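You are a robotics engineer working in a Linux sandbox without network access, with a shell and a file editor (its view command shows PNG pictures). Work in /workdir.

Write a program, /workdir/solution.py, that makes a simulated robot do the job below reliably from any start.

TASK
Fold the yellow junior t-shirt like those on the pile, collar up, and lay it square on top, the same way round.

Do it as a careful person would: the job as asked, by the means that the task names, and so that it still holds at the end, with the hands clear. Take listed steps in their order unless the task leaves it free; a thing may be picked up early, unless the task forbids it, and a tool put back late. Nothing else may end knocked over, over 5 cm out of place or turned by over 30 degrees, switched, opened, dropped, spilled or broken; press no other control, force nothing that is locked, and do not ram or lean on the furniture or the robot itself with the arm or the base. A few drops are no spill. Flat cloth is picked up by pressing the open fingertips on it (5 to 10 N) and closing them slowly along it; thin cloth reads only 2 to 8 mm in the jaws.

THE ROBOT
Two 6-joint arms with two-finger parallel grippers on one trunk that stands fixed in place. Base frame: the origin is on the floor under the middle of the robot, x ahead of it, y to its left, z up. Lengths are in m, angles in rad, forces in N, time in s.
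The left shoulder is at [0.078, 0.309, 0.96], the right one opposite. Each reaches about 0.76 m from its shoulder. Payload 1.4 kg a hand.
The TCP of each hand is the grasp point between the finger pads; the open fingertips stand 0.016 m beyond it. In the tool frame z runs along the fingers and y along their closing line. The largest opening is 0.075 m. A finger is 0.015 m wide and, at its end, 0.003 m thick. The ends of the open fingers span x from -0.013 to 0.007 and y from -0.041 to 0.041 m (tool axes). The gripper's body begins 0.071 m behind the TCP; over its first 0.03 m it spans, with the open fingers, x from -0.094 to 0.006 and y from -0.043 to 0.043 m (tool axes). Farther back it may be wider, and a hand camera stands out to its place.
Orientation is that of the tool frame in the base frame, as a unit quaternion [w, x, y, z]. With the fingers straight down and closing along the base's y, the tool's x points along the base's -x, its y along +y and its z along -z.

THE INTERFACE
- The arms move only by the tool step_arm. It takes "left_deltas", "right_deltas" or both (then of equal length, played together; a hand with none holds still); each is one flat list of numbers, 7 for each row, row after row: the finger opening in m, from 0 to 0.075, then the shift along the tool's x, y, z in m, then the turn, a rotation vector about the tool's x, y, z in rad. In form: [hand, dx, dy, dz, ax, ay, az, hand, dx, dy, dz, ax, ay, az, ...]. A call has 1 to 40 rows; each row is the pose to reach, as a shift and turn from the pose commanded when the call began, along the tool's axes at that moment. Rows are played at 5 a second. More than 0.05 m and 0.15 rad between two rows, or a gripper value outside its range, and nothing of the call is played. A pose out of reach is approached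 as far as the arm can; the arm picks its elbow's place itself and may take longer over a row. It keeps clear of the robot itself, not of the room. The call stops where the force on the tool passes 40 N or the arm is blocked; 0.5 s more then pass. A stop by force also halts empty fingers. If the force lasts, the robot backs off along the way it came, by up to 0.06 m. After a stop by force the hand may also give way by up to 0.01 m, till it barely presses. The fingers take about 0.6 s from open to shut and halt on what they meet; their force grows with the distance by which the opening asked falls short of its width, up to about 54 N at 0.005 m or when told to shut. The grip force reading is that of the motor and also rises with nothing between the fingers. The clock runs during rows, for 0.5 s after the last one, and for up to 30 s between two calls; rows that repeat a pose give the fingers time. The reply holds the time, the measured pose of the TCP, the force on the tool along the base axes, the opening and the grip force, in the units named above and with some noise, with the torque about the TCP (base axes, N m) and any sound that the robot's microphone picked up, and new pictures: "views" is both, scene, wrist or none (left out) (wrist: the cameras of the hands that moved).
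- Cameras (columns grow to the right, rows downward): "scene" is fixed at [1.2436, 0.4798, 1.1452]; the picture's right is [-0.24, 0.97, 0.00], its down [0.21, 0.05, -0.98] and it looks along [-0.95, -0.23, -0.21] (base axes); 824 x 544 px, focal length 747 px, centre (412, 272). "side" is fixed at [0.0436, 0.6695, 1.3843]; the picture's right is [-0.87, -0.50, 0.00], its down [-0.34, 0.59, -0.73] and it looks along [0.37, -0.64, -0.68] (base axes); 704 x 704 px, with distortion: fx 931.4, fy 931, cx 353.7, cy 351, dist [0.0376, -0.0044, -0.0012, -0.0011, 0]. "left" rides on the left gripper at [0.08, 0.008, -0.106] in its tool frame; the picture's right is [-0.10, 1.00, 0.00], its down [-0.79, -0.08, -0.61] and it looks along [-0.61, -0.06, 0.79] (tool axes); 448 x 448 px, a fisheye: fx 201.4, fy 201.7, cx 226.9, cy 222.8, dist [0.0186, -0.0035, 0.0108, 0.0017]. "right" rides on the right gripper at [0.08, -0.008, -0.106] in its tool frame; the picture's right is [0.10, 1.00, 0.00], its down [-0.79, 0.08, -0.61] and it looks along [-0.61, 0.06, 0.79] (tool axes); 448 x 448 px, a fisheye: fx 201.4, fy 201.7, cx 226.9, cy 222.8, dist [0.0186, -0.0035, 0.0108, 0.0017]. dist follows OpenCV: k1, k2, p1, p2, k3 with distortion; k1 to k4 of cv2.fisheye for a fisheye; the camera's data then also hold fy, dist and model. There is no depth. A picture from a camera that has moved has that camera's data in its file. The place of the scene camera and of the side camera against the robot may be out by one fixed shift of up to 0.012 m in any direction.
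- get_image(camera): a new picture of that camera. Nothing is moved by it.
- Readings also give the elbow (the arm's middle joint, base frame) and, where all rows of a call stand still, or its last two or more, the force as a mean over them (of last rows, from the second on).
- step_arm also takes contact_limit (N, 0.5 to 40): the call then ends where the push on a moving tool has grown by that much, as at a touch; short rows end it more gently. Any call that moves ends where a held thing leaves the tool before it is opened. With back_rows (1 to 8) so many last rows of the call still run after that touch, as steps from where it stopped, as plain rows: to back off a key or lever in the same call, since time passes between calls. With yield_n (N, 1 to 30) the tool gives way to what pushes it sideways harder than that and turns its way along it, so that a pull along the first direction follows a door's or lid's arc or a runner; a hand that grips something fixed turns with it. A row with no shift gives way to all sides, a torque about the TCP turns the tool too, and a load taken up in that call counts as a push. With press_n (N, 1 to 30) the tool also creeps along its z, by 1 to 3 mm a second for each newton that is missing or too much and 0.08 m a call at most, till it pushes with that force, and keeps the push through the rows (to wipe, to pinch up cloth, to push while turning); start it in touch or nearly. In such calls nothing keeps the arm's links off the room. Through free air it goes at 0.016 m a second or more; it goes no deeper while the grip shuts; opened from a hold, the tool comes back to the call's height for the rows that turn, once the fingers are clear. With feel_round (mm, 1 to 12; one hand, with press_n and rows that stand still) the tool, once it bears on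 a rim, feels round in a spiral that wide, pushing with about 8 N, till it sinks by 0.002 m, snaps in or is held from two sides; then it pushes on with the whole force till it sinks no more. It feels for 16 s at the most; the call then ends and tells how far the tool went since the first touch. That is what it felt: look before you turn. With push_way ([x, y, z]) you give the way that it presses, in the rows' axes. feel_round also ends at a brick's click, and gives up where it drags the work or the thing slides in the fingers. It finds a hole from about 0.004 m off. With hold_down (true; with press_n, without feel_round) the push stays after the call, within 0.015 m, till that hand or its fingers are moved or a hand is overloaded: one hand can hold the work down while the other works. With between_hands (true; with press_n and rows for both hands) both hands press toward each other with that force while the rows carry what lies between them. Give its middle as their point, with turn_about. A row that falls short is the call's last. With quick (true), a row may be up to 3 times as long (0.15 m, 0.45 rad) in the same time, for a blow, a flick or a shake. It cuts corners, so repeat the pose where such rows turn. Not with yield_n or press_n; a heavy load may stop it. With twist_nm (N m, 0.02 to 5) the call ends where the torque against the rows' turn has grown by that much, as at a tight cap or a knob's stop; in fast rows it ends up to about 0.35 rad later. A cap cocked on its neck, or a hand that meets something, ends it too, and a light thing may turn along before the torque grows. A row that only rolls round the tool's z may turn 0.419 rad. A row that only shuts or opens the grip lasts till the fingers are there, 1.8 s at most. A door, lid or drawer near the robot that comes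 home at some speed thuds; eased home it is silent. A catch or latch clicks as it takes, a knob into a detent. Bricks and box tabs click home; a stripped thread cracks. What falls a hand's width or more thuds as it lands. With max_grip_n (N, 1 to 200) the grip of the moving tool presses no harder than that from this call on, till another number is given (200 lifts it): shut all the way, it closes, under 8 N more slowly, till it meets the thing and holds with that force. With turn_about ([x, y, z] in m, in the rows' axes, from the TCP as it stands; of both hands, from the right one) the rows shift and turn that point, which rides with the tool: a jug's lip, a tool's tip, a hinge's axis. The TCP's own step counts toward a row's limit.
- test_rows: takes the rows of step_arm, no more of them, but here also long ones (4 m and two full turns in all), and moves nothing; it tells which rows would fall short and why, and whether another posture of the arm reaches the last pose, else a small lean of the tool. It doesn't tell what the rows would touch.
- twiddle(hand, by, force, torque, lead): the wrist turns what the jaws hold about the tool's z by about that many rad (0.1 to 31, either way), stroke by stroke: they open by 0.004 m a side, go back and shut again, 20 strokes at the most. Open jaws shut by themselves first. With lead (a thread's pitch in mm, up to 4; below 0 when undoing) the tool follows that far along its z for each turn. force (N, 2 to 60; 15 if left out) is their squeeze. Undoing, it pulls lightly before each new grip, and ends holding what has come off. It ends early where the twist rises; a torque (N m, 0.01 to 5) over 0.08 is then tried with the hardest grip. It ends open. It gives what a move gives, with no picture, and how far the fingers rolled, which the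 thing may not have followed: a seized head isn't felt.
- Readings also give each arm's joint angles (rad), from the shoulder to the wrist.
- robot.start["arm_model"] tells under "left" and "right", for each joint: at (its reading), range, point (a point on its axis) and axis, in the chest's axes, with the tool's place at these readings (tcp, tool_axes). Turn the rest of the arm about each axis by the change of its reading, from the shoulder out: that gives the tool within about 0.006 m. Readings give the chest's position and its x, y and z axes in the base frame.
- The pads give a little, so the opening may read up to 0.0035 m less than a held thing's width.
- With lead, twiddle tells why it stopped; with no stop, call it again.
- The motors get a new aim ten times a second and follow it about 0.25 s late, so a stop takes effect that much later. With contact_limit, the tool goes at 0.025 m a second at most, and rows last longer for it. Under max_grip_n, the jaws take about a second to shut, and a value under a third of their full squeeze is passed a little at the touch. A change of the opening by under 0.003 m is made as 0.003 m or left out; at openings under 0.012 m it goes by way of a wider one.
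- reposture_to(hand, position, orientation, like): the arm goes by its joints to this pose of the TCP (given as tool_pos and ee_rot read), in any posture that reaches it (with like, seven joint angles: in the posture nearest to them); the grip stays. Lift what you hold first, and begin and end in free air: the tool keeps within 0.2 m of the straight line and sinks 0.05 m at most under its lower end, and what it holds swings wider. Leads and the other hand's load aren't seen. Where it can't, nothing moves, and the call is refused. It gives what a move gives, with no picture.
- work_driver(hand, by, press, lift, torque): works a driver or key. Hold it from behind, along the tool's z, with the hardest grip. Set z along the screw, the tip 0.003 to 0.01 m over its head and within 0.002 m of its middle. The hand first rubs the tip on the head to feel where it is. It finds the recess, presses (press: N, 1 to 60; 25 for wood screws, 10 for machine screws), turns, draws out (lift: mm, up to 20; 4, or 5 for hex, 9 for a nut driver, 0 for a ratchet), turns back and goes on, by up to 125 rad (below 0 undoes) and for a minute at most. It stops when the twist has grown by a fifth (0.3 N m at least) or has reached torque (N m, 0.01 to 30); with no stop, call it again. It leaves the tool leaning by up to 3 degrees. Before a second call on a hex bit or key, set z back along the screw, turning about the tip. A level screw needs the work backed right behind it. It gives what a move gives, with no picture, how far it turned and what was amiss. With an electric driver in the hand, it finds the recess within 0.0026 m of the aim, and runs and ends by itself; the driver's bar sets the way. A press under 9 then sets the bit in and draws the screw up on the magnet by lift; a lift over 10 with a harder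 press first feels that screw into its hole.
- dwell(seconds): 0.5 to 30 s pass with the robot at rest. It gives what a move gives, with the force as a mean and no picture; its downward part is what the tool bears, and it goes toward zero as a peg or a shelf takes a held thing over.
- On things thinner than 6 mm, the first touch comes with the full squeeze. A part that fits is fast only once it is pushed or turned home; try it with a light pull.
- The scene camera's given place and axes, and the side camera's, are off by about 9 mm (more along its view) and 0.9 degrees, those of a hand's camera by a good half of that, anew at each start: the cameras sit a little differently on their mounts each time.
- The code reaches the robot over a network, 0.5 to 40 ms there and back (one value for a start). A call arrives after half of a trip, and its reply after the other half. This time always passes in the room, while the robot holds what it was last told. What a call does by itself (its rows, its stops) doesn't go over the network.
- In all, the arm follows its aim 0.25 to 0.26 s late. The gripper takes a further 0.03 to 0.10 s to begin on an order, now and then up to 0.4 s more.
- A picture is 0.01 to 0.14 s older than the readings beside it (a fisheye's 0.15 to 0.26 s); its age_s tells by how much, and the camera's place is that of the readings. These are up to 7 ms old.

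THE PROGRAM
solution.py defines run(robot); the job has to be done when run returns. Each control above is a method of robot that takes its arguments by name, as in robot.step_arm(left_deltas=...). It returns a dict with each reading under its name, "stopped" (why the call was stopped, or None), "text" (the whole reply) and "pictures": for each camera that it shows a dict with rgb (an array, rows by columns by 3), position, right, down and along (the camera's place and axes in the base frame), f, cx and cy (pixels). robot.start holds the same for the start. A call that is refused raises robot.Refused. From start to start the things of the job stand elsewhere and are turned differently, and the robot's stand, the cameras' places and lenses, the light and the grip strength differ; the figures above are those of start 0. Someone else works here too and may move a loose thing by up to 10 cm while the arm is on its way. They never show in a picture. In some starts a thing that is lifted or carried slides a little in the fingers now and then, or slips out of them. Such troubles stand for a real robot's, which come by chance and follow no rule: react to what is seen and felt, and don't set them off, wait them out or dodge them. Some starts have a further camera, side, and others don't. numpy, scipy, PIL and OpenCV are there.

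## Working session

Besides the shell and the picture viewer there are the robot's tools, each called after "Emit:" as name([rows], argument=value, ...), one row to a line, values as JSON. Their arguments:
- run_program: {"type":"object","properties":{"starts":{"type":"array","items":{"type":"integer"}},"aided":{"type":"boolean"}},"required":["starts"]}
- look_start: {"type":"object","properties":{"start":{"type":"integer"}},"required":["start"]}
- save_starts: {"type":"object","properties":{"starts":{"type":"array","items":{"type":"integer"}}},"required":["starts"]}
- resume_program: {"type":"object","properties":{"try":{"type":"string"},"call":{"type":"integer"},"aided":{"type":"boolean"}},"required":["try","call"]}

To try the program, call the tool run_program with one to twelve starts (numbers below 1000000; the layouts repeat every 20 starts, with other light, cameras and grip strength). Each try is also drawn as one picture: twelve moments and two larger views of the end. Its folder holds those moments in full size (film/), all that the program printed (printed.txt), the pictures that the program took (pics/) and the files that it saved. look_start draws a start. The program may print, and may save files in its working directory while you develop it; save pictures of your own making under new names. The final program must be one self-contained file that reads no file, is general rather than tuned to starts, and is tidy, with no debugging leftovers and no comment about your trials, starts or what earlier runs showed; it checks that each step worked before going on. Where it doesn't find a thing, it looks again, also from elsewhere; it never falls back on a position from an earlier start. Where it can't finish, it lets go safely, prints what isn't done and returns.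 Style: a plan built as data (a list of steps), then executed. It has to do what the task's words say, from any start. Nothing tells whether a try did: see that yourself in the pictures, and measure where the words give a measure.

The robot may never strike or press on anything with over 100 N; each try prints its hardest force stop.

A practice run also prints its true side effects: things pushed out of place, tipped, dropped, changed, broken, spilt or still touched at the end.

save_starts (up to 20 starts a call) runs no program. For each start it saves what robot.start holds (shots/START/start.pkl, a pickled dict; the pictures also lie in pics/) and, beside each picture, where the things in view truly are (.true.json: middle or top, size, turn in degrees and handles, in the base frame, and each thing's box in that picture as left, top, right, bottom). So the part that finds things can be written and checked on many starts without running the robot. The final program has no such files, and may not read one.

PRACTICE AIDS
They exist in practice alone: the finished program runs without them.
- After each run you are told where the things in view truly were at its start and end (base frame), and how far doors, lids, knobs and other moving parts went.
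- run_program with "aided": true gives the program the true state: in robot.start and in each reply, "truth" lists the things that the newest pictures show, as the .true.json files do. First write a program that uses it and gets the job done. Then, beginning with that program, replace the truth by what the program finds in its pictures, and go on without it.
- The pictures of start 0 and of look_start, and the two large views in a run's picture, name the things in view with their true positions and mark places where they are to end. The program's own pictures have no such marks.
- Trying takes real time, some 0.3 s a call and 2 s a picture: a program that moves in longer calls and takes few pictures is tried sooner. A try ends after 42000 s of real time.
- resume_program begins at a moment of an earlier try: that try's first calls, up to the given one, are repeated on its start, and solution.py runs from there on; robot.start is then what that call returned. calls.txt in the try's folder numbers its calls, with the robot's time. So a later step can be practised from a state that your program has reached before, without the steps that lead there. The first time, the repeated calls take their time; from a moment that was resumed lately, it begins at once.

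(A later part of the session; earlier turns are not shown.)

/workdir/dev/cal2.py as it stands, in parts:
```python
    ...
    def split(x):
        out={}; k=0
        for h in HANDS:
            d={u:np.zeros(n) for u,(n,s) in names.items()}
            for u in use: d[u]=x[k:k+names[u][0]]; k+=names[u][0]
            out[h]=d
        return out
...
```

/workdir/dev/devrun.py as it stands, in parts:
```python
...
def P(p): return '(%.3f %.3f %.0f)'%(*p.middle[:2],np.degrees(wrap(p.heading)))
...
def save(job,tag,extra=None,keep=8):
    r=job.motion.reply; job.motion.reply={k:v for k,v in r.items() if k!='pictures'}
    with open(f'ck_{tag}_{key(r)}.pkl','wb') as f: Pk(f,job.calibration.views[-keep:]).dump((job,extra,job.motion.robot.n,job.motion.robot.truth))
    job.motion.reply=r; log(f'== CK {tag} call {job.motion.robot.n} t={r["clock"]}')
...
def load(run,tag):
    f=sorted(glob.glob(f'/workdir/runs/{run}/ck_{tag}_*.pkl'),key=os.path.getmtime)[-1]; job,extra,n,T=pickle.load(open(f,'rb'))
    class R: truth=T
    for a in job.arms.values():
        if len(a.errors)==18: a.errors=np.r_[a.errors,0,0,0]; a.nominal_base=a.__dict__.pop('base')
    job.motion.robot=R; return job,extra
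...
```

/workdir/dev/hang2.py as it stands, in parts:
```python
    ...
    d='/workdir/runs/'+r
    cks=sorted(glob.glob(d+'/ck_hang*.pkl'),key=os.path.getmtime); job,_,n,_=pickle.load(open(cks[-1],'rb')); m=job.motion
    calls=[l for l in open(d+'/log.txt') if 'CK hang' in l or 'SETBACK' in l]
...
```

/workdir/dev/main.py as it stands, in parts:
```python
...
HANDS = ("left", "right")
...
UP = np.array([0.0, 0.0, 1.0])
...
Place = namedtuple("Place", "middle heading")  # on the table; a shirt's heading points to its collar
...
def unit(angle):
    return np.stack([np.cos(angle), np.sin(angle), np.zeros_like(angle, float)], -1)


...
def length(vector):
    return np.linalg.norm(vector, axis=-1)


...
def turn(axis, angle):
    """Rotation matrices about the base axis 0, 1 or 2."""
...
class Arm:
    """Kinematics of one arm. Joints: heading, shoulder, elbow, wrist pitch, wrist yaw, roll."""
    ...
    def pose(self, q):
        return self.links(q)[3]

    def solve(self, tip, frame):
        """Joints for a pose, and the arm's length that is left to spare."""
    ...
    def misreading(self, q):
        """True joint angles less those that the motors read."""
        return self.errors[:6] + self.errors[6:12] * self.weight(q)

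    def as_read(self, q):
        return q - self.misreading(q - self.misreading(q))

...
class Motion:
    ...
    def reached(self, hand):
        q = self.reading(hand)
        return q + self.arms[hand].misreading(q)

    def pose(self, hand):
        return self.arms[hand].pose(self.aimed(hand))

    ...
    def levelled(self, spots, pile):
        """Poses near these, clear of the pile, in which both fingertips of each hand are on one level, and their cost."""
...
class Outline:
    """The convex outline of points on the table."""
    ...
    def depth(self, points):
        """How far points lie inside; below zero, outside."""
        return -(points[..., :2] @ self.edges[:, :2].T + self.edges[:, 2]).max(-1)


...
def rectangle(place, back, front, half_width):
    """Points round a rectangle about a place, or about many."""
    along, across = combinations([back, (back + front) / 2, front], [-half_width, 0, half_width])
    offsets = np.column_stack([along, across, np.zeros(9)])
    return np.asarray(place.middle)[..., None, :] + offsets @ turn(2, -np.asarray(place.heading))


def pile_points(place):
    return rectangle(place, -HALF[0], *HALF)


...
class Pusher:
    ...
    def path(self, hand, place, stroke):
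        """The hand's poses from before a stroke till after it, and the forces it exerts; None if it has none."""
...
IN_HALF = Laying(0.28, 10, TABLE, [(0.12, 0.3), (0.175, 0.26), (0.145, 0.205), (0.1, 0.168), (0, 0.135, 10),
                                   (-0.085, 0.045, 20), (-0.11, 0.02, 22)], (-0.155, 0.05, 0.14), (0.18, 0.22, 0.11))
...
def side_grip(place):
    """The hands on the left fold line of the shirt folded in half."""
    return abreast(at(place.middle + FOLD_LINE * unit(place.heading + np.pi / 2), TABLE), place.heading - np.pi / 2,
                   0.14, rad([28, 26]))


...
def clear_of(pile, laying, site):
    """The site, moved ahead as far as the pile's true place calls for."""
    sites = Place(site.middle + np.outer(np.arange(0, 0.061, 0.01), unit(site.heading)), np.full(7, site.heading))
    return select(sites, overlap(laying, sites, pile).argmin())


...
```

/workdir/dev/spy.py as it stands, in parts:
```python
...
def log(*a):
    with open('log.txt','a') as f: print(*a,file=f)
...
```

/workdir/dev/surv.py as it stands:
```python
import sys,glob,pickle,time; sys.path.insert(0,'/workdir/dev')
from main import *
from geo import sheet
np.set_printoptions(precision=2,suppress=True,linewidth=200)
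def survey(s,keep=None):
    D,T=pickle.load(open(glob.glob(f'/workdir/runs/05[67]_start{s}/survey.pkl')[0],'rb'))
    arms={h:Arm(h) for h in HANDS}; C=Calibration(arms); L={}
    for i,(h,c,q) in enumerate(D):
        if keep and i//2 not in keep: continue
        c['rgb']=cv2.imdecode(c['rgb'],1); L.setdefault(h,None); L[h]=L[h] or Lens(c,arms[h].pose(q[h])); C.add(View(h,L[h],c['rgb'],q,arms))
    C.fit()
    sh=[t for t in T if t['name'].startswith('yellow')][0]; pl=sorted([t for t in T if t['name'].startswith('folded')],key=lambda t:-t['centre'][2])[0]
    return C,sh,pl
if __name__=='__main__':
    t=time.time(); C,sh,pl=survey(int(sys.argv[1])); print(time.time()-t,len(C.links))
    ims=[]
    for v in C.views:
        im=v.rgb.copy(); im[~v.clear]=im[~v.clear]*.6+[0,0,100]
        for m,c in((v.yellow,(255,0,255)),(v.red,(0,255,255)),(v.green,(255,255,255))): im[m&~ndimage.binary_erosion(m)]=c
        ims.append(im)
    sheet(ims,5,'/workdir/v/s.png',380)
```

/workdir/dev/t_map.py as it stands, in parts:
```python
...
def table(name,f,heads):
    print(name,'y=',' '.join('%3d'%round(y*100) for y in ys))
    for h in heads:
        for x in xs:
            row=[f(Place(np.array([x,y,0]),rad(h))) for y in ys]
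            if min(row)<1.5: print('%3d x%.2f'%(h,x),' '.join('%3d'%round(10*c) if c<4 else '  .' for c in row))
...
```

View /workdir/v/a.png

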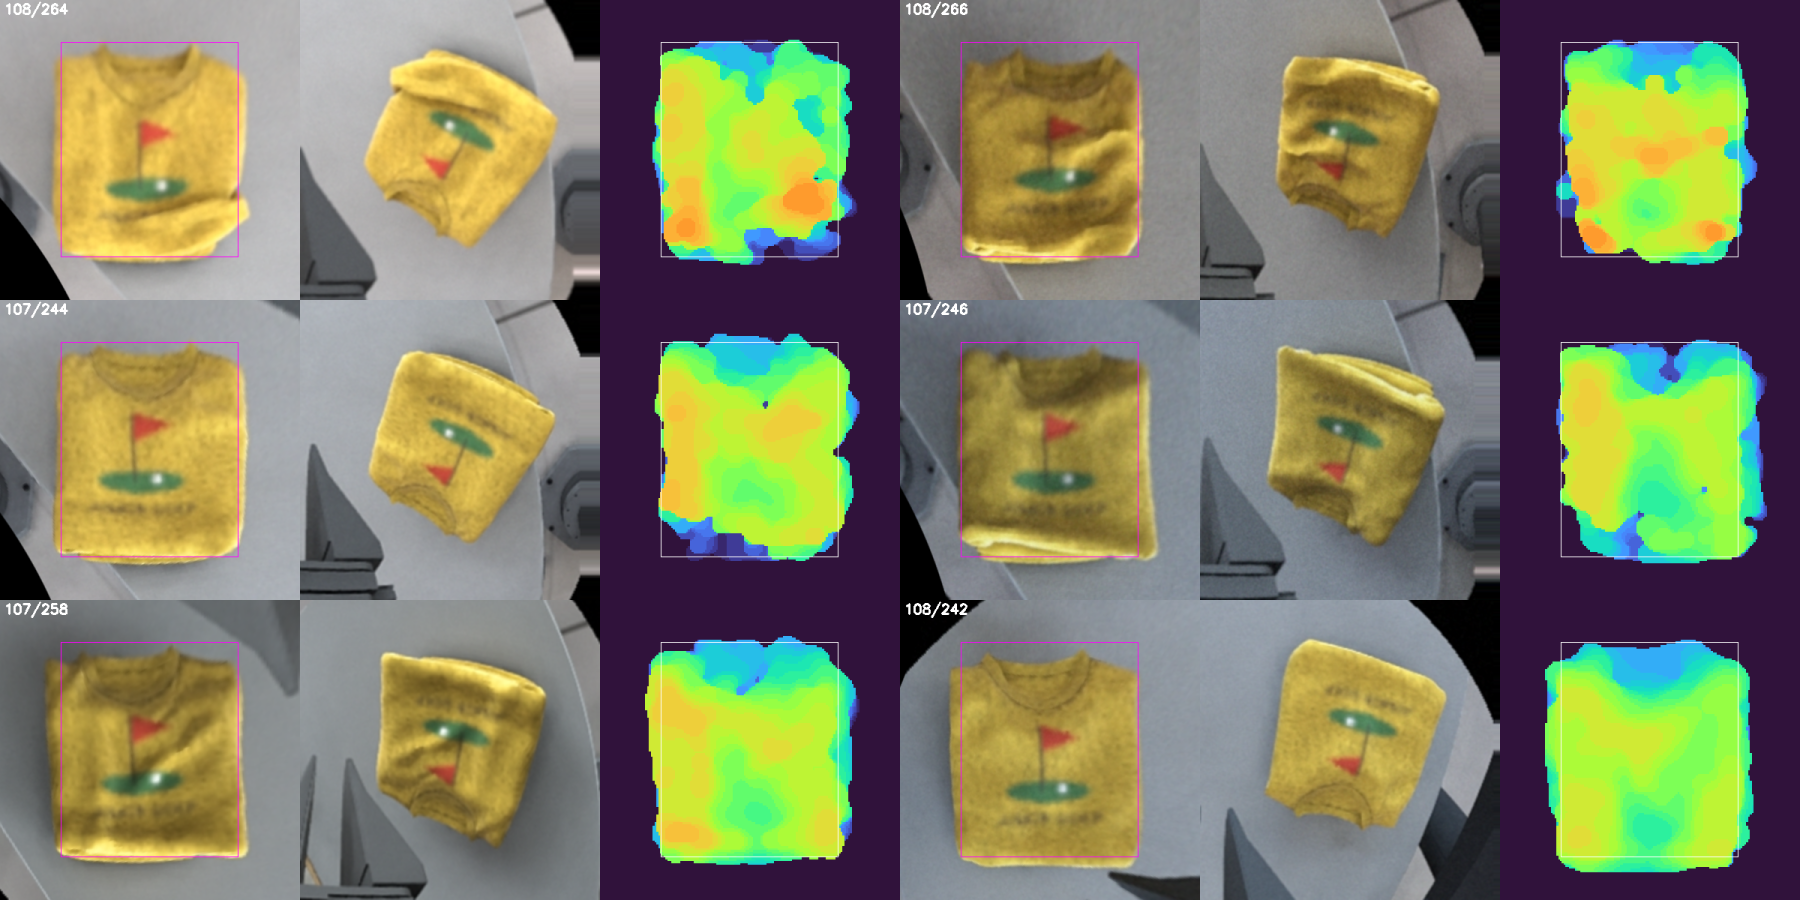

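View /workdir/v/s.png

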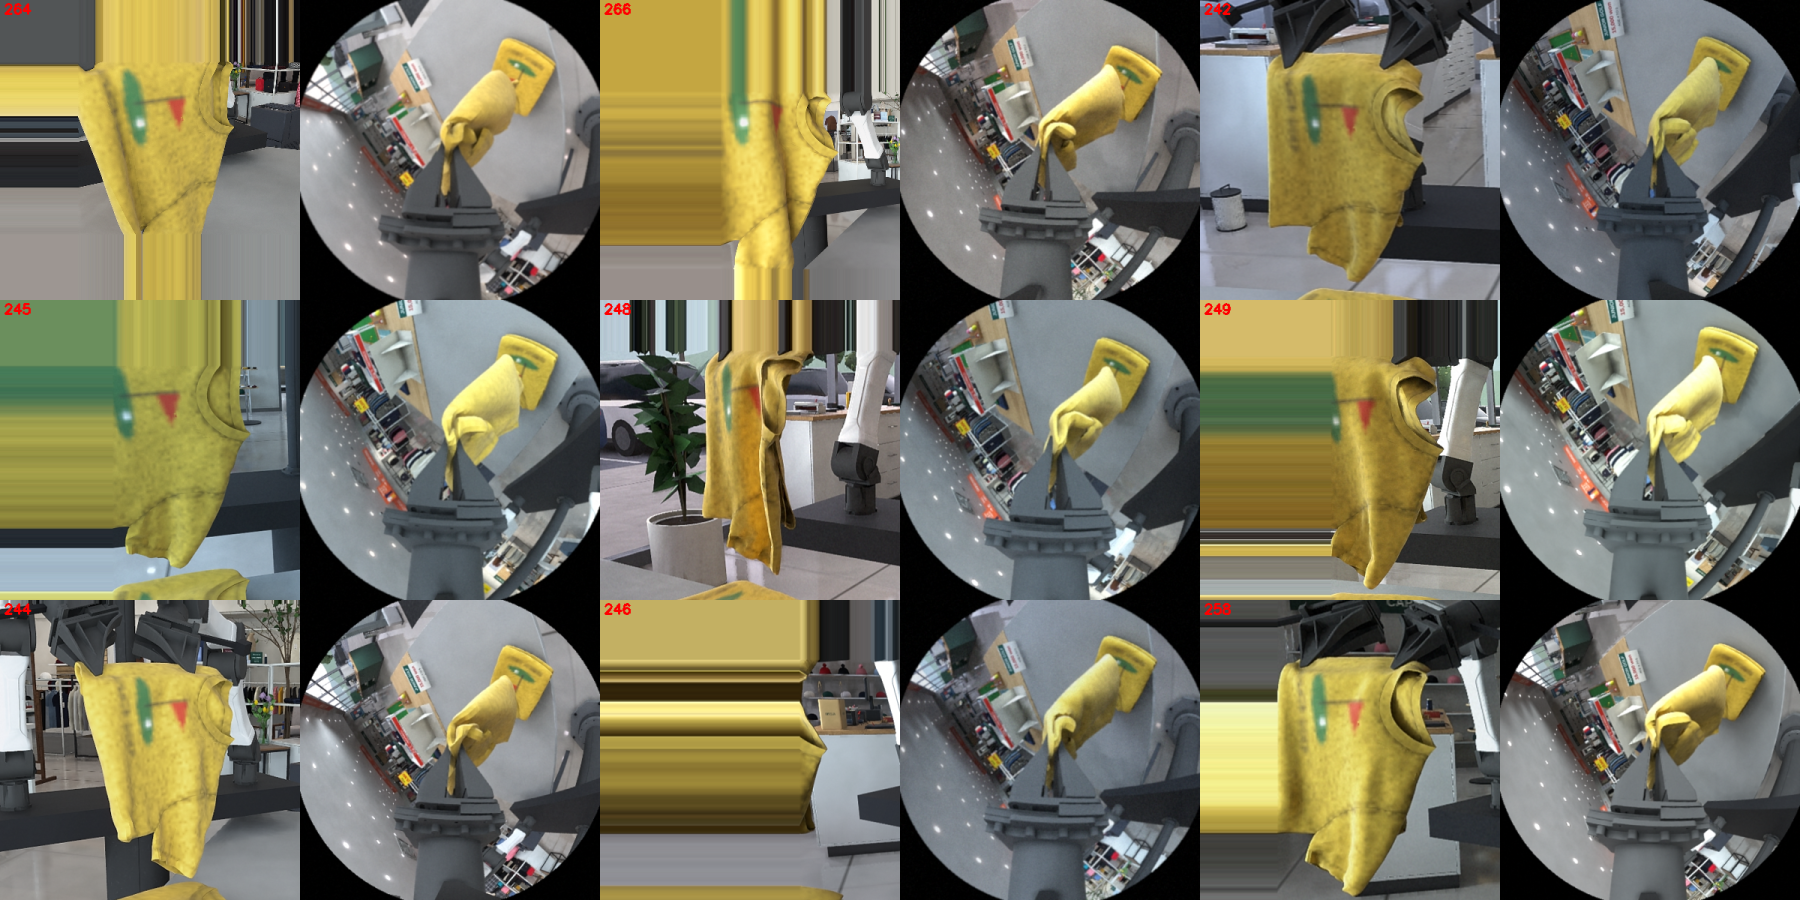

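```bash
cd /workdir; cat dev/spy.py; grep -n -A14 "edge -0.122" runs/108_start264/log.txt | cut -c1-330; cat dev/t_reg.py; cat dev/laid.py | head -20
```

```text
"""dev only: robot proxy that logs calls and keeps pictures"""
import time,pickle,zlib,numpy as np
def log(*a):
    with open('log.txt','a') as f: print(*a,file=f)
class Spy:
    def __init__(s,robot): s.r=robot; s.start=robot.start; s.Refused=robot.Refused; s.m=None; s.n=0; s.truth=robot.start.get('truth')
    def __getattr__(s,name):
        f=getattr(s.r,name)
        def call(**kw):
            t=time.time(); o=f(**kw); s.n+=1
            if o.get('truth'): s.truth=o['truth']
            if 'clock' in o and name!='test_rows':
                rows=max([len(v)//7 for k,v in kw.items() if k.endswith('_deltas')]+[0])
                log(f"  [{s.n}] {name} t={o['clock']} real={time.time()-t:.0f} rows={rows} stop={o.get('stopped')}",
                  *[f"{h[0]}:{np.round(o[h+'_tool_pos'],3).tolist()} F{np.round(o.get(h+'_mean force',o[h+'_force'])).astype(int).tolist()} g{o[h+'_opening']}" for h in('left','right') if h+'_deltas' in kw or kw.get('hand')==h])
                for l in o['text'].split('\n'):
                    if any(k in l for k in('out of reach','short','sound','thud')): log('     !',l[:300])
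            return o
        return call
221:   edge -0.122 aside -0.003
222-   take cost 0.01
223-  [160] step_arm t=332.5 real=4 rows=16 stop=None l:[0.365, 0.294, 0.901] F[2, -1, 0] g0.074 r:[0.301, 0.157, 0.91] F[2, 4, 1] g0.0738
224-  [161] step_arm t=334.5 real=11 rows=7 stop=None l:[0.368, 0.298, 0.783] F[0, -1, 2] g0.074 r:[0.301, 0.16, 0.793] F[0, 1, 2] g0.0738
225-  [162] step_arm t=335.8 real=33 rows=4 stop=None l:[0.369, 0.296, 0.761] F[-1, 1, 12] g0.074 r:[0.301, 0.167, 0.769] F[0, -2, 5] g0.0738
226-  [163] step_arm t=339.9 real=137 rows=8 stop=None l:[0.358, 0.297, 0.759] F[0, 2, 13] g0.0059 r:[0.297, 0.169, 0.767] F[-1, -1, 10] g0.007
227-   took [0.0059, 0.007]
228-  [164] step_arm t=346.5 real=230 rows=30 stop=None l:[0.53, -0.07, 1.159] F[0, -1, 0] g0.0059 r:[0.543, -0.229, 1.153] F[6, 2, 5] g0.0066
229-== CK hang8 call 166 t=346.5
230-  [167] step_arm t=353.3 real=237 rows=30 stop=None l:[0.53, -0.084, 0.854] F[3, -4, -1] g0.0059 r:[0.532, -0.24, 0.853] F[3, 1, -4] g0.0066
231-  [168] step_arm t=354.6 real=37 rows=3 stop=None l:[0.53, -0.081, 0.852] F[1, -1, 0] g0.0248 r:[0.532, -0.243, 0.852] F[2, 0, -2] g0.0246
232-  [169] step_arm t=355.7 real=30 rows=3 stop=None l:[0.493, -0.053, 0.871] F[4, -4, -1] g0.0248 r:[0.502, -0.263, 0.883] F[5, 1, -3] g0.0246
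233-  [170] step_arm t=356.6 real=16 rows=2 stop=None l:[0.49, -0.048, 0.898] F[3, -2, -3] g0.0248 r:[0.496, -0.265, 0.906] F[2, 2, -3] g0.0246
234->> pat_down
235-  [171] step_arm t=359.5 real=3 rows=11 stop=None l:[0.589, -0.052, 1.088] F[-5, 4, -3] g0.0153 r:[0.562, -0.229, 0.985] F[-5, -2, -2] g0.0166
from devrun import *
import re
def rel(p,pl): return (np.array(p)-at(pl.middle,PILE_TOP))@turn(2,pl.heading)*1e3
rows=[]
for d in sorted(sum([glob.glob(f'/workdir/runs/{int(r):03d}_start*') for r in sys.argv[1:]],[])):
    run=os.path.basename(d)
    if not glob.glob(d+'/ck_laid*'): continue
    job,_=load(run,'laid'); sh,pl=truth(job); C=np.array([rel(p,pl) for p in sh['corners']]); c=[C[(C[:,:2]@s).argmax()] for s in([-1,1],[-1,-1],[1,1],[1,-1])]
    perr=rel(job.pile.middle,pl); aerr=np.degrees(wrap(job.pile.heading-pl.heading))
    job,_=load(run,'print'); t=open(d+'/log.txt').read(); l=[x for x in t.split('\n') if x.startswith('   half')][-1]; v=[float(x) for x in re.findall(r'-?\d+\.\d*(?:e-?\d+)?',l.replace('float64',''))]
    seen=Place(np.array([v[0],v[1],0]),v[3]); back=v[4]; took=re.findall(r'took \[(.*?)\]',t)[-1]
    E=[job.shirt.span(Place(seen.middle+a*unit(seen.heading),seen.heading+np.pi/2),.008) for a in(back+.03,back+.08,back+.13)]
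    hs,_=truth(job); neck=(np.array(hs['neck'])-seen.middle)@turn(2,seen.heading)*1e3
    print(run,'FL %4.0f FR %4.0f CL %4.0f CR %4.0f'%tuple(x[1] for x in c),'| right',np.round([e[0]*1e3 for e in E]),'left',np.round([e[1]*1e3 for e in E]),'back %.0f'%(back*1e3),'neck',neck[:2].round(),'pile err',perr[:2].round(),'%.0f'%aerr,took,'B',P(pl))
#!/usr/bin/env python3
"""laid.py MODE size rundirs: top views (collar up) of the half-folded (h), laid (l) state, raw pictures (r); prints sizes against the pile"""
from devrun import *
from geo import sheet
def top(v,place,z,R,n=400):
    a=np.linspace(R,-R,n); g=np.stack(np.meshgrid(a,a,[0.],indexing='ij'),-1)[:,:,0]@turn(2,place.heading).T+at(place.middle,z)
    return v.sample(v.rgb,g).astype('u1'),lambda p:tuple(((R-((np.array(p)[:3]-at(place.middle,0))@turn(2,place.heading))[1::-1])/(2*R)*(n-1)).astype(int).tolist())
def rel(p,pl): return np.round((np.array(p)-at(pl.middle,PILE_TOP))@turn(2,pl.heading)*1e3).astype(int).tolist()
if __name__=='__main__':
  ims=[]; mode=sys.argv[1]
  for run in sys.argv[3:]:
    if '_' not in run: runs=[os.path.basename(d) for d in sorted(glob.glob(f'/workdir/runs/{int(run):03d}_start*'))]
    else: runs=[run]
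    for run in runs:
      for k in mode:
        try: job,_=load(run,{'h':'print','l':'laid','r':'laid','L':'laid','R':'laid'}[k])
        except IndexError: continue
        sh,pl=truth(job); V=job.calibration.views[-4:]; V=sorted(V,key=lambda v:length(at(v.position-job.middle,0)))
        if k in'rR':
            for v in (V if k=='R' else V[-1:]):
```

```bash
cd /workdir/dev; cat > t_hang.py <<'EOF'
from devrun import *
import re
def ang(frame,u):
    """lean (tips toward collar +), tilt (tips toward shirt's right), twist of closing line toward the collar"""
    r=np.cross(u,UP); z=frame[:,2]; y=frame[:,1]*np.sign(frame[:,1]@r+1e-9*frame[2,1])
    return np.round(np.degrees([np.arcsin(z@u),np.arctan2(z@r,-z[2]),np.arcsin(y@u)])).astype(int).tolist()
for d in sorted(sum([glob.glob(f'/workdir/runs/{int(r):03d}_start*') for r in sys.argv[1:]],[])):
    run=os.path.basename(d)
    if not glob.glob(d+'/ck_laid*'): continue
    cks=sorted(glob.glob(d+'/ck_hang*.pkl'),key=os.path.getmtime); job,_,n,T=pickle.load(open(cks[-1],'rb')); m=job.motion
    P_={h:m.arms[h].pose(m.reached(h)) for h in HANDS}; v=P_['left'].tip-P_['right'].tip; u=v/length(v)
    t=open(d+'/log.txt').read(); l=[x for x in t.split('\n') if x.startswith('   half')][-1]; w=[float(x) for x in re.findall(r'-?\d+\.\d*(?:e-?\d+)?',l.replace('float64',''))]
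    seen=Place(np.array([w[0],w[1],0]),w[3]); edge=float(re.findall(r'edge (-?[\d.]+)',t)[-1]); took=re.findall(r'took \[(.*?)\]',t)[-1]
    held=Place(seen.middle+(edge+.091)*unit(seen.heading),seen.heading)
    j2,_=load(run,'print'); sp,c=j2.motion.levelled(side_grip(held),Outline(pile_points(j2.pile)))
    L=t.split('\n'); k=[i for i,x in enumerate(L) if 'took' in x][-1]; tp=[np.array(eval(x)) for x in re.findall(r'[lr]:(\[.*?\])',L[k-1])]
    tips={}
    for h,p in zip(HANDS,tp):
        a=m.arms[h]; f=a.pose(a.as_read(a.solve(*sp[h])[0])).frame; q=a.solve(p+f@Arm.TIP+a.errors[18:],f)[0]; tips[h]=a.pose(q+a.misreading(q)).tip
    e=[np.round((tips[h]-sp[h].tip)@turn(2,seen.heading)*1e3).astype(int).tolist() for h in HANDS]
    print(run[:3],run[9:],'pinch w %.0f'%(length(tips['left']-tips['right'])*1e3),*e,*[ang(sp[h].frame,unit(seen.heading)) for h in HANDS],'| hang w %.0f dz %.0f'%(length(v)*1e3,v[2]*1e3),*[ang(P_[h].frame,u) for h in HANDS],took,'A %.0f'%np.degrees(seen.heading))
EOF
python3 t_hang.py 107 108 96
```

```text
096 203 pinch w 129 [1, 7, 12] [12, 0, 13] [-28, 0, 0] [26, 0, 0] | hang w 143 dz 1 [-39, 56, 4] [22, 41, -2] 0.007, 0.0062 A 55
096 204 pinch w 129 [0, 2, 11] [11, 4, 14] [-26, 4, 10] [26, 0, 0] | hang w 139 dz -4 [-36, 55, 2] [24, 48, -3] 0.0062, 0.006 A 56
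096 206 pinch w 128 [-3, 10, 11] [9, 0, 9] [-26, 4, 12] [24, -9, 20] | hang w 141 dz 2 [-39, 60, 9] [23, 48, 0] 0.0059, 0.0059 A 54
096 210 pinch w 134 [2, -8, 12] [9, 2, 11] [-28, 0, 0] [34, 1, 0] | hang w 144 dz 3 [-36, 47, 1] [21, 40, 0] 0.007, 0.0064 A 55
096 214 pinch w 132 [0, 5, 10] [8, 2, 11] [-28, 0, 0] [26, 0, 0] | hang w 141 dz 7 [-38, 51, 4] [22, 37, 0] 0.0061, 0.0061 A 57
096 216 pinch w 133 [1, 1, 9] [8, 2, 11] [-28, 0, 0] [26, 0, 0] | hang w 137 dz -3 [-34, 47, -2] [23, 40, -1] 0.0062, 0.0065 A 56
096 218 pinch w 130 [-1, 8, 5] [9, 2, 13] [-25, 7, 13] [30, 0, 0] | hang w 137 dz 0 [-40, 59, 6] [23, 44, -2] 0.0063, 0.0071 A 57
096 224 pinch w 127 [-3, 8, 11] [10, 2, 15] [-26, 4, 7] [26, 0, 0] | hang w 140 dz -2 [-39, 59, 7] [24, 47, -1] 0.0065, 0.0073 A 57
096 226 pinch w 126 [-7, 8, 11] [7, 6, 15] [-38, 18, 22] [18, 1, 0] | hang w 135 dz -1 [-41, 59, 6] [24, 48, -2] 0.0062, 0.0073 A 58
096 238 pinch w 129 [-2, 6, 8] [9, 3, 12] [-24, 7, 15] [30, 0, 0] | hang w 138 dz -6 [-39, 64, 7] [25, 48, -3] 0.0067, 0.0076 A 55
107 240 pinch w 139 [1, 1, 9] [2, 3, 14] [-28, 0, 0] [30, 1, 0] | hang w 137 dz 1 [-29, 51, 20] [36, 66, -16] 0.0061, 0.007 A 52
107 241 pinch w 133 [-1, 5, 8] [6, 2, 11] [-28, 0, 0] [26, 0, 0] | hang w 141 dz 0 [-37, 54, 5] [23, 45, -10] 0.0062, 0.0062 A 58
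107 243 pinch w 128 [1, 5, 12] [14, 2, 15] [-28, 0, 0] [26, 0, 0] | hang w 144 dz 1 [-32, 48, 0] [21, 41, 0] 0.0061, 0.0068 A 57
107 244 pinch w 126 [0, 2, 15] [14, 2, 14] [-28, 0, 0] [26, 0, 0] | hang w 145 dz 4 [-31, 54, -1] [21, 43, -1] 0.0065, 0.0072 A 67
107 246 pinch w 127 [-1, 5, 8] [12, 3, 13] [-24, 7, 14] [30, 0, 0] | hang w 140 dz -3 [-35, 54, 3] [24, 44, -2] 0.0065, 0.0062 A 56
107 247 pinch w 129 [-1, 6, 9] [11, 4, 13] [-28, 0, 0] [30, 0, 0] | hang w 144 dz -8 [-34, 54, 1] [25, 40, -4] 0.0065, 0.006 A 57
107 253 pinch w 132 [1, 6, 10] [9, 3, 11] [-28, 0, 0] [26, 0, 0] | hang w 144 dz 0 [-34, 51, 1] [21, 40, -1] 0.0082, 0.0062 A 57
107 254 pinch w 133 [0, -3, 13] [8, -2, 13] [-36, -3, 0] [18, -2, 0] | hang w 142 dz -2 [-36, 51, 1] [22, 41, -3] 0.0067, 0.0061 A 58
107 256 pinch w 133 [-1, 3, 8] [7, 5, 11] [-28, 0, 0] [26, 0, 0] | hang w 142 dz -4 [-37, 54, 3] [25, 41, -5] 0.0068, 0.0061 A 57
107 258 pinch w 131 [0, -8, 12] [9, 4, 14] [-28, 0, 3] [30, 0, 0] | hang w 143 dz -2 [-30, 59, 2] [25, 47, 0] 0.0066, 0.0066 A 67
107 259 pinch w 128 [-1, 5, 7] [12, 2, 14] [-28, 0, 0] [30, 1, 0] | hang w 136 dz -8 [-34, 49, -2] [25, 42, -5] 0.0066, 0.0065 A 60
107 280 pinch w 129 [0, 5, 8] [11, -1, 14] [-28, 0, 3] [30, 0, 0] | hang w 133 dz 0 [-27, 52, 22] [39, 65, -15] 0.0069, 0.0065 A 48
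108 242 pinch w 130 [-1, 0, 5] [10, 1, 12] [-28, 0, 0] [30, 1, 0] | hang w 138 dz -4 [-38, 53, 2] [24, 42, -4] 0.007, 0.0064 A 57
108 245 pinch w 133 [1, 4, 2] [8, -2, 9] [-28, 0, 0] [26, 0, 0] | hang w 144 dz 5 [-36, 60, 6] [22, 45, -6] 0.0061, 0.0068 A 57
108 248 pinch w 128 [1, 2, 11] [14, -1, 14] [-28, 0, 0] [26, 0, 0] | hang w 139 dz 2 [-36, 56, 4] [22, 40, 0] 0.0065, 0.0065 A 57
108 249 pinch w 134 [0, 4, 6] [6, 3, 9] [-28, 0, 0] [26, 0, 0] | hang w 139 dz 5 [-36, 58, 6] [22, 45, -8] 0.0056, 0.0063 A 58
108 250 pinch w 131 [-1, 4, 9] [9, 1, 12] [-28, 0, 0] [34, 1, 0] | hang w 134 dz 1 [-37, 49, 2] [12, 30, 7] 0.0069, 0.0063 A 57
108 251 pinch w 130 [0, 6, 12] [10, 2, 13] [-28, 0, 0] [26, 0, 0] | hang w 144 dz -11 [-28, 46, -4] [25, 40, -2] 0.0061, 0.0061 A 55
108 252 pinch w 130 [1, 3, 8] [11, 4, 13] [-28, 0, 0] [30, 1, 0] | hang w 142 dz 0 [-34, 52, 1] [22, 40, -1] 0.006, 0.0062 A 56
108 255 pinch w 132 [1, 5, 8] [10, 1, 11] [-28, 0, 0] [30, 1, 0] | hang w 144 dz 3 [-36, 59, 6] [22, 48, -10] 0.0063, 0.0062 A 58
108 264 pinch w 129 [-2, 9, 11] [9, 4, 14] [-27, 4, 5] [26, 0, 0] | hang w 140 dz 8 [-33, 53, 1] [20, 44, 1] 0.0059, 0.007 A 66
108 266 pinch w 128 [-2, 7, 8] [11, 1, 13] [-24, 7, 14] [30, 0, 0] | hang w 138 dz -3 [-33, 59, 3] [24, 48, -1] 0.0057, 0.006 A 56
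```

```bash
cd /workdir/dev; rm -f ../v/s.png; sed -n 20,40p laid.py; python3 laid.py h 400 108_start264 108_start266 108_start242 108_start249 107_start244 107_start246 107_start258 108_start260
```

```text
            for v in (V if k=='R' else V[-1:]):
                c=v.pixels(at(pl.middle,.8)); ims.append(cv2.resize(cv2.getRectSubPix(v.rgb,(230,230),tuple(map(float,c))),(400,400),interpolation=cv2.INTER_CUBIC))
            continue
        place=Place(job.middle,job.half_site.heading) if k=='h' else pl
        for v in V[:2 if k=='L' else 1]:
            im,px=top(v,place,.755 if k=='h' else .825,.25 if k=='h' else .16)
            if k!='h': cv2.polylines(im,[np.array([px(p) for p in pile_points(pl)[[0,2,8,6]]])],True,(255,0,255),1)
            for p,c in zip(list(sh['own_corners'])+[sh['neck']],[(0,0,0),(0,0,0),(255,0,0),(0,0,255),(255,255,255)]): cv2.circle(im,px(p),3,c,-1)
            for p in sh['corners']: cv2.circle(im,px(p),3,(0,255,255),1)
            cv2.putText(im,run.replace('_start','/'),(5,18),0,.6,(255,255,255),2); ims.append(im)
        if k in 'lL': print(run,'mid',rel(sh['centre'],pl),'size',sh.get('size'),'yaw',sh.get('yaw'),'corners',[rel(p,pl) for p in sh['corners']],'top',sh['top_z'])
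  sheet(ims,4,'/workdir/v/s.png',int(sys.argv[2]))
```

View /workdir/v/s.png

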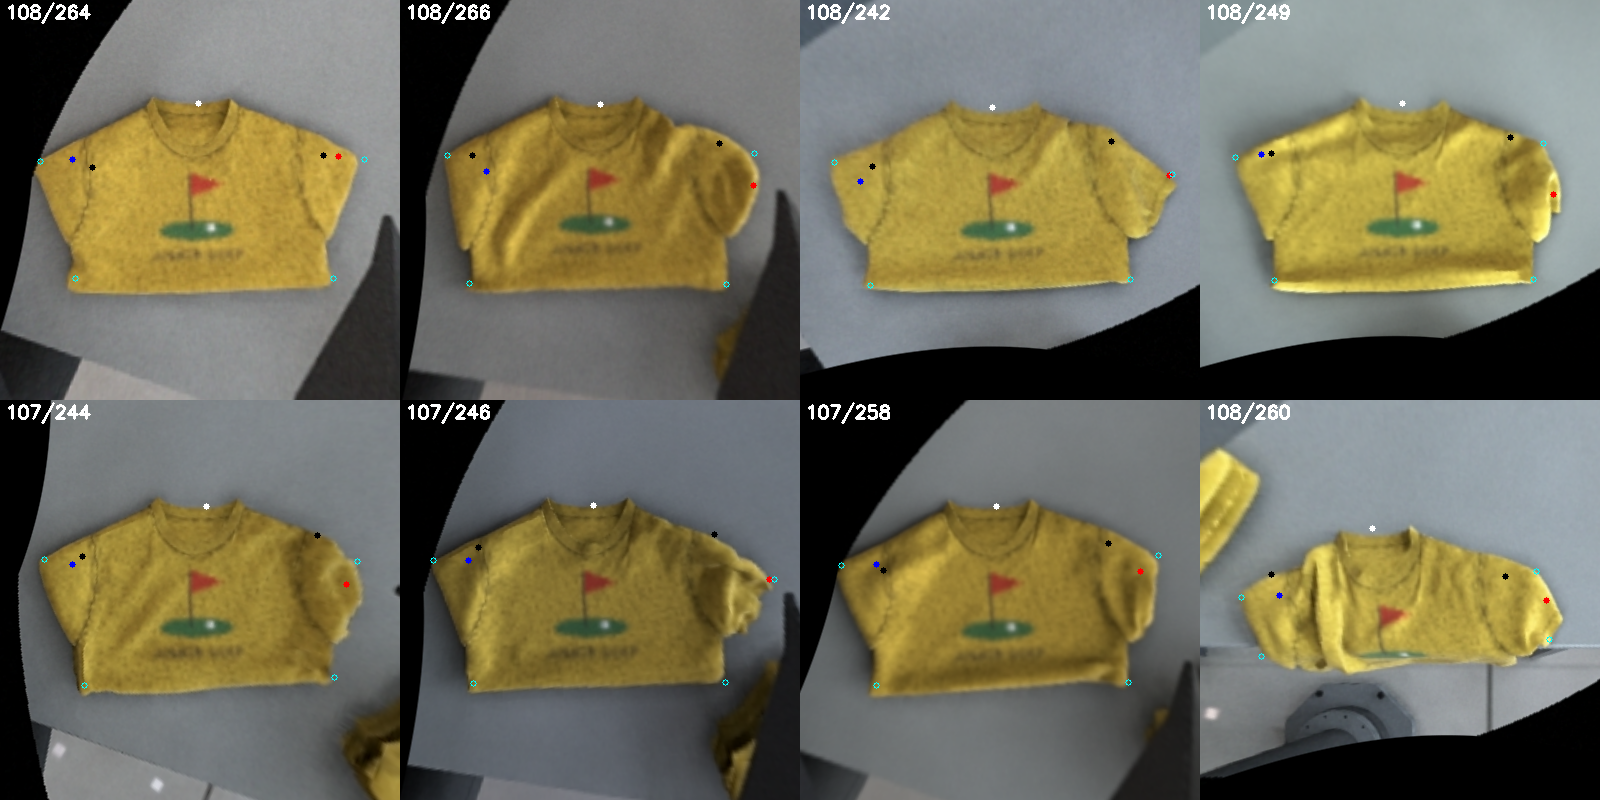

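```bash
cd /workdir/dev; rm -f ../v/s.png; ls ../runs/108_start264/pics/*scene.png ../runs/107_start244/pics/*scene.png ../runs/096_start2[02]4/pics/*scene.png; ls ../runs/108_start264/film; python3 - <<'EOF'
from PIL import Image
import glob
ims=[]
for r in ['108_start264','107_start244','096_start204','096_start224']:
    f=sorted(glob.glob(f'/workdir/runs/{r}/pics/*scene.png'))[-1]; ims.append(Image.open(f).convert('RGB'))
W=Image.new('RGB',(2*824,2*544))
for i,m in enumerate(ims): W.paste(m,(i%2*824,i//2*544))
W.save('/workdir/v/s.png')
EOF
```

```text
../runs/096_start204/pics/000_scene.png
../runs/096_start204/pics/031_scene.png
../runs/096_start204/pics/054_scene.png
../runs/096_start204/pics/176_scene.png
../runs/096_start204/pics/192_scene.png
../runs/096_start224/pics/000_scene.png
../runs/096_start224/pics/031_scene.png
../runs/096_start224/pics/049_scene.png
../runs/096_start224/pics/150_scene.png
../runs/096_start224/pics/166_scene.png
../runs/107_start244/pics/000_scene.png
../runs/107_start244/pics/031_scene.png
../runs/107_start244/pics/054_scene.png
../runs/107_start244/pics/160_scene.png
../runs/107_start244/pics/178_scene.png
../runs/108_start264/pics/000_scene.png
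../runs/108_start264/pics/031_scene.png
../runs/108_start264/pics/055_scene.png
../runs/108_start264/pics/179_scene.png
../runs/108_start264/pics/197_scene.png
00_0s.png
01_32s.png
02_72s.png
03_89s.png
04_116s.png
05_141s.png
06_186s.png
07_231s.png
08_287s.png
09_347s.png
10_433s.png
11_513s.png
```

View /workdir/v/s.png

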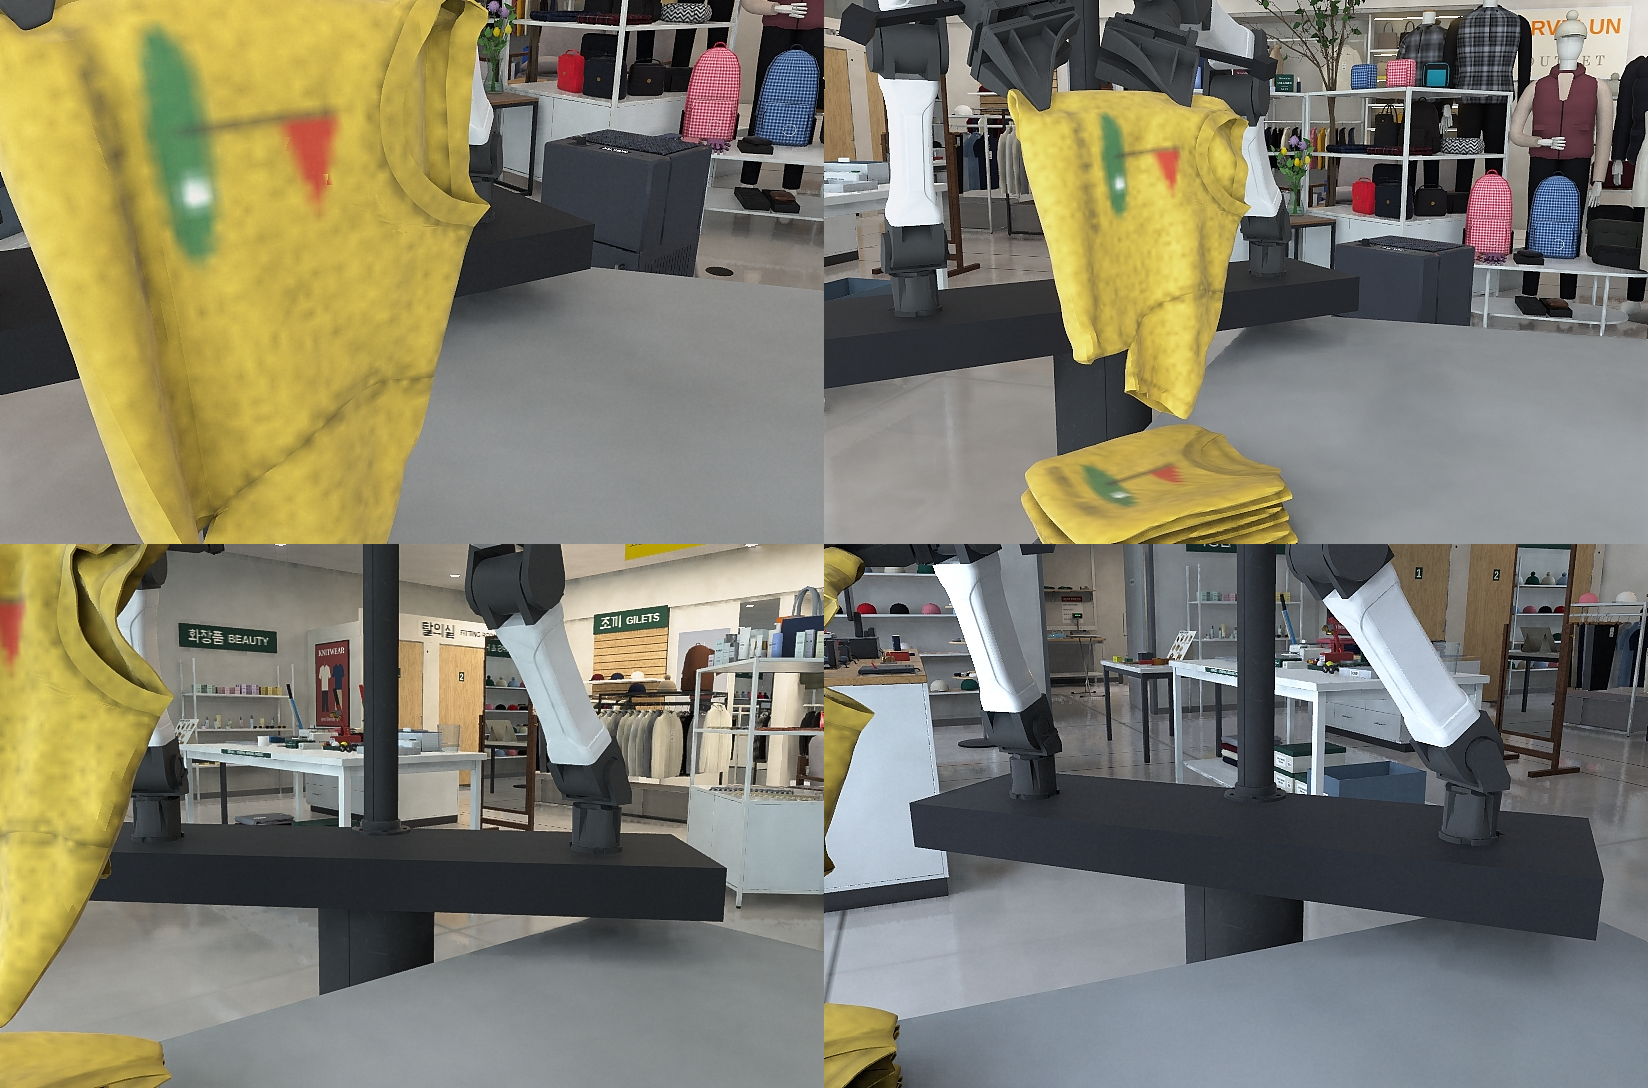

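```bash
cd /workdir/dev; cat t_plan.py; cat > t_a.py <<'EOF'
from devrun import *
import re
for d in sorted(sum([glob.glob(f'/workdir/runs/{int(r):03d}_start*') for r in sys.argv[1:]],[])):
    run=os.path.basename(d); t=open(d+'/log.txt').read(); l=[x for x in t.split('\n') if x.startswith('   half')]
    if not l: continue
    w=[float(x) for x in re.findall(r'-?\d+\.\d*(?:e-?\d+)?',l[0].replace('float64',''))]; seen=Place(np.array([w[0],w[1],0]),w[3])
    cks=sorted(glob.glob(d+'/ck_hang*.pkl'),key=os.path.getmtime); job,_,n,T=pickle.load(open(cks[-2 if glob.glob(d+'/ck_laid*') else -1],'rb'))
    A=clear_of(job.pile,IN_HALF,job.half_site); o=(seen.middle-A.middle)@turn(2,A.heading)
    print(run,'A',P(job.half_site),'shift %.2f'%length(A.middle-job.half_site.middle),'seen',(o[:2]*1e3).round(),'back %.0f'%(w[4]*1e3),'depth of fold corners',(job.table.depth(rectangle(seen,-.125,0,.16)[[0,1,2]])*1e3).round())
EOF
python3 t_a.py 107 108
```

```text
from surv import *
class M(Motion):
    def __init__(s,arms): s.arms=arms; s.aim={h:arms[h].parked for h in HANDS}
P=lambda p:'(%.2f %.2f %d)'%(*p.middle[:2],np.degrees(p.heading))
import os
def get(s):
    f=f'/tmp/tab{s}.pkl'
    if not os.path.exists(f):
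        C,sh,pl=survey(s); pile=Place(at(pl['centre'],0),rad(pl['yaw']+90)); pickle.dump((C.arms,find_table(C.views,pile.middle),pile,sh),open(f,'wb'))
    return pickle.load(open(f,'rb'))
def sim(pu,p):
    L=[]
    for k in range(14):
        r=pu.next_stroke(p)
        if r is None: break
        st,h,(po,f)=r; z=po.frame[2][:,2]; L.append('%s%d:%d/%d'%(h[0],st.face,st.distance*1e3,np.degrees(np.arctan2(z@unit(bearing(f[2])),-z[2])))); p=pushed(p,st)
    d,an=misplacement(p,pu.goal); return f'{" ".join(L)} left {d:.3f} {np.degrees(an):.0f}',p
if __name__=='__main__':
  for s in map(int,sys.argv[1:]):
    arms,T,pile,sh=get(s); m=M(arms)
    t=time.time(); pu=Pusher(arms,T,pile,Pusher.LADEN); po=Pusher(arms,T,pile,Pusher.BARE,outward=True); t0=time.time()-t; t=time.time(); A,B=folding_sites(m,T,po,pu); c=[float(q.remaining(Place(B.middle[None],B.heading[None]))[0]) for q in(po,pu)]; t=time.time()-t
    S1=spreading_site(m,T,[pile],BY_SLEEVES,-.02,.02); S2=spreading_site(m,T,[pile,B],BY_HEM,.08,.19)
    print(f'{s} pile {P(pile)} S1 {P(S1)} S2 {P(S2)} A {P(A)} B {P(B)} cost {c[0]:.2f} {c[1]:.2f} {t0:.0f}+{t:.0f}s')
    pb=Pusher(arms,T,B,Pusher.BARE); c=pb.remaining(select(pile,None))[0]; o,p=sim(pb,pile._replace(middle=(g:=pb.drag_goal(pile)))); o='%.2f %s '%(c,g)+o; print('    out',o,'| back',sim(pu,p)[0],flush=True)
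107_start240 A (0.545 0.010 45) shift 0.00 seen [-0.  7.] back -120 depth of fold corners [-23. -45. -68.]
107_start241 A (0.510 0.040 55) shift 0.00 seen [ 0. -2.] back -124 depth of fold corners [336. 273. 137.]
107_start243 A (0.475 0.070 55) shift 0.00 seen [-2. -1.] back -118 depth of fold corners [228.  94. -41.]
107_start244 A (0.405 0.160 65) shift 0.03 seen [8. 4.] back -131 depth of fold corners [174. 110.  47.]
107_start246 A (0.440 0.130 55) shift 0.06 seen [5. 3.] back -124 depth of fold corners [171. 138. 104.]
107_start247 A (0.475 0.070 55) shift 0.00 seen [2. 5.] back -127 depth of fold corners [230.  96. -38.]
107_start253 A (0.510 0.040 55) shift 0.01 seen [-0.  2.] back -121 depth of fold corners [271. 136.   1.]
107_start254 A (0.510 0.040 55) shift 0.00 seen [-1. -8.] back -124 depth of fold corners [282. 278. 142.]
107_start256 A (0.510 0.040 55) shift 0.00 seen [-4.  4.] back -120 depth of fold corners [345. 260. 125.]
107_start258 A (0.405 0.160 65) shift 0.02 seen [ 8. -8.] back -123 depth of fold corners [201. 134.  68.]
107_start259 A (0.475 0.100 55) shift 0.01 seen [ 1. -1.] back -120 depth of fold corners [297. 158.  20.]
107_start280 A (0.545 0.010 45) shift 0.00 seen [-12.  -2.] back -107 depth of fold corners [-42. -54. -65.]
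108_start242 A (0.510 0.040 55) shift 0.00 seen [3. 3.] back -128 depth of fold corners [367. 233.  99.]
108_start245 A (0.510 0.040 55) shift 0.00 seen [2. 1.] back -123 depth of fold corners [312. 179.  47.]
108_start248 A (0.475 0.070 55) shift 0.00 seen [0. 5.] back -122 depth of fold corners [233.  98. -37.]
108_start249 A (0.510 0.040 55) shift 0.00 seen [-1.  4.] back -133 depth of fold corners [357. 260. 126.]
108_start250 A (0.475 0.040 55) shift 0.00 seen [-2. -1.] back -121 depth of fold corners [332. 199.  66.]
108_start251 A (0.475 0.100 55) shift 0.01 seen [ 3. -4.] back -122 depth of fold corners [290. 157.  25.]
108_start252 A (0.475 0.040 55) shift 0.00 seen [-0. -3.] back -123 depth of fold corners [279. 147.  15.]
108_start255 A (0.510 0.040 55) shift 0.00 seen [-2. 10.] back -126 depth of fold corners [353. 261. 125.]
108_start260 A (0.545 -0.020 45) shift 0.00 seen [-9.  9.] back -80 depth of fold corners [-62. -72. -81.]
108_start264 A (0.405 0.160 65) shift 0.05 seen [ 7. -3.] back -126 depth of fold corners [187. 128.  70.]
108_start266 A (0.440 0.130 55) shift 0.06 seen [12. -1.] back -131 depth of fold corners [176. 143. 109.]
```

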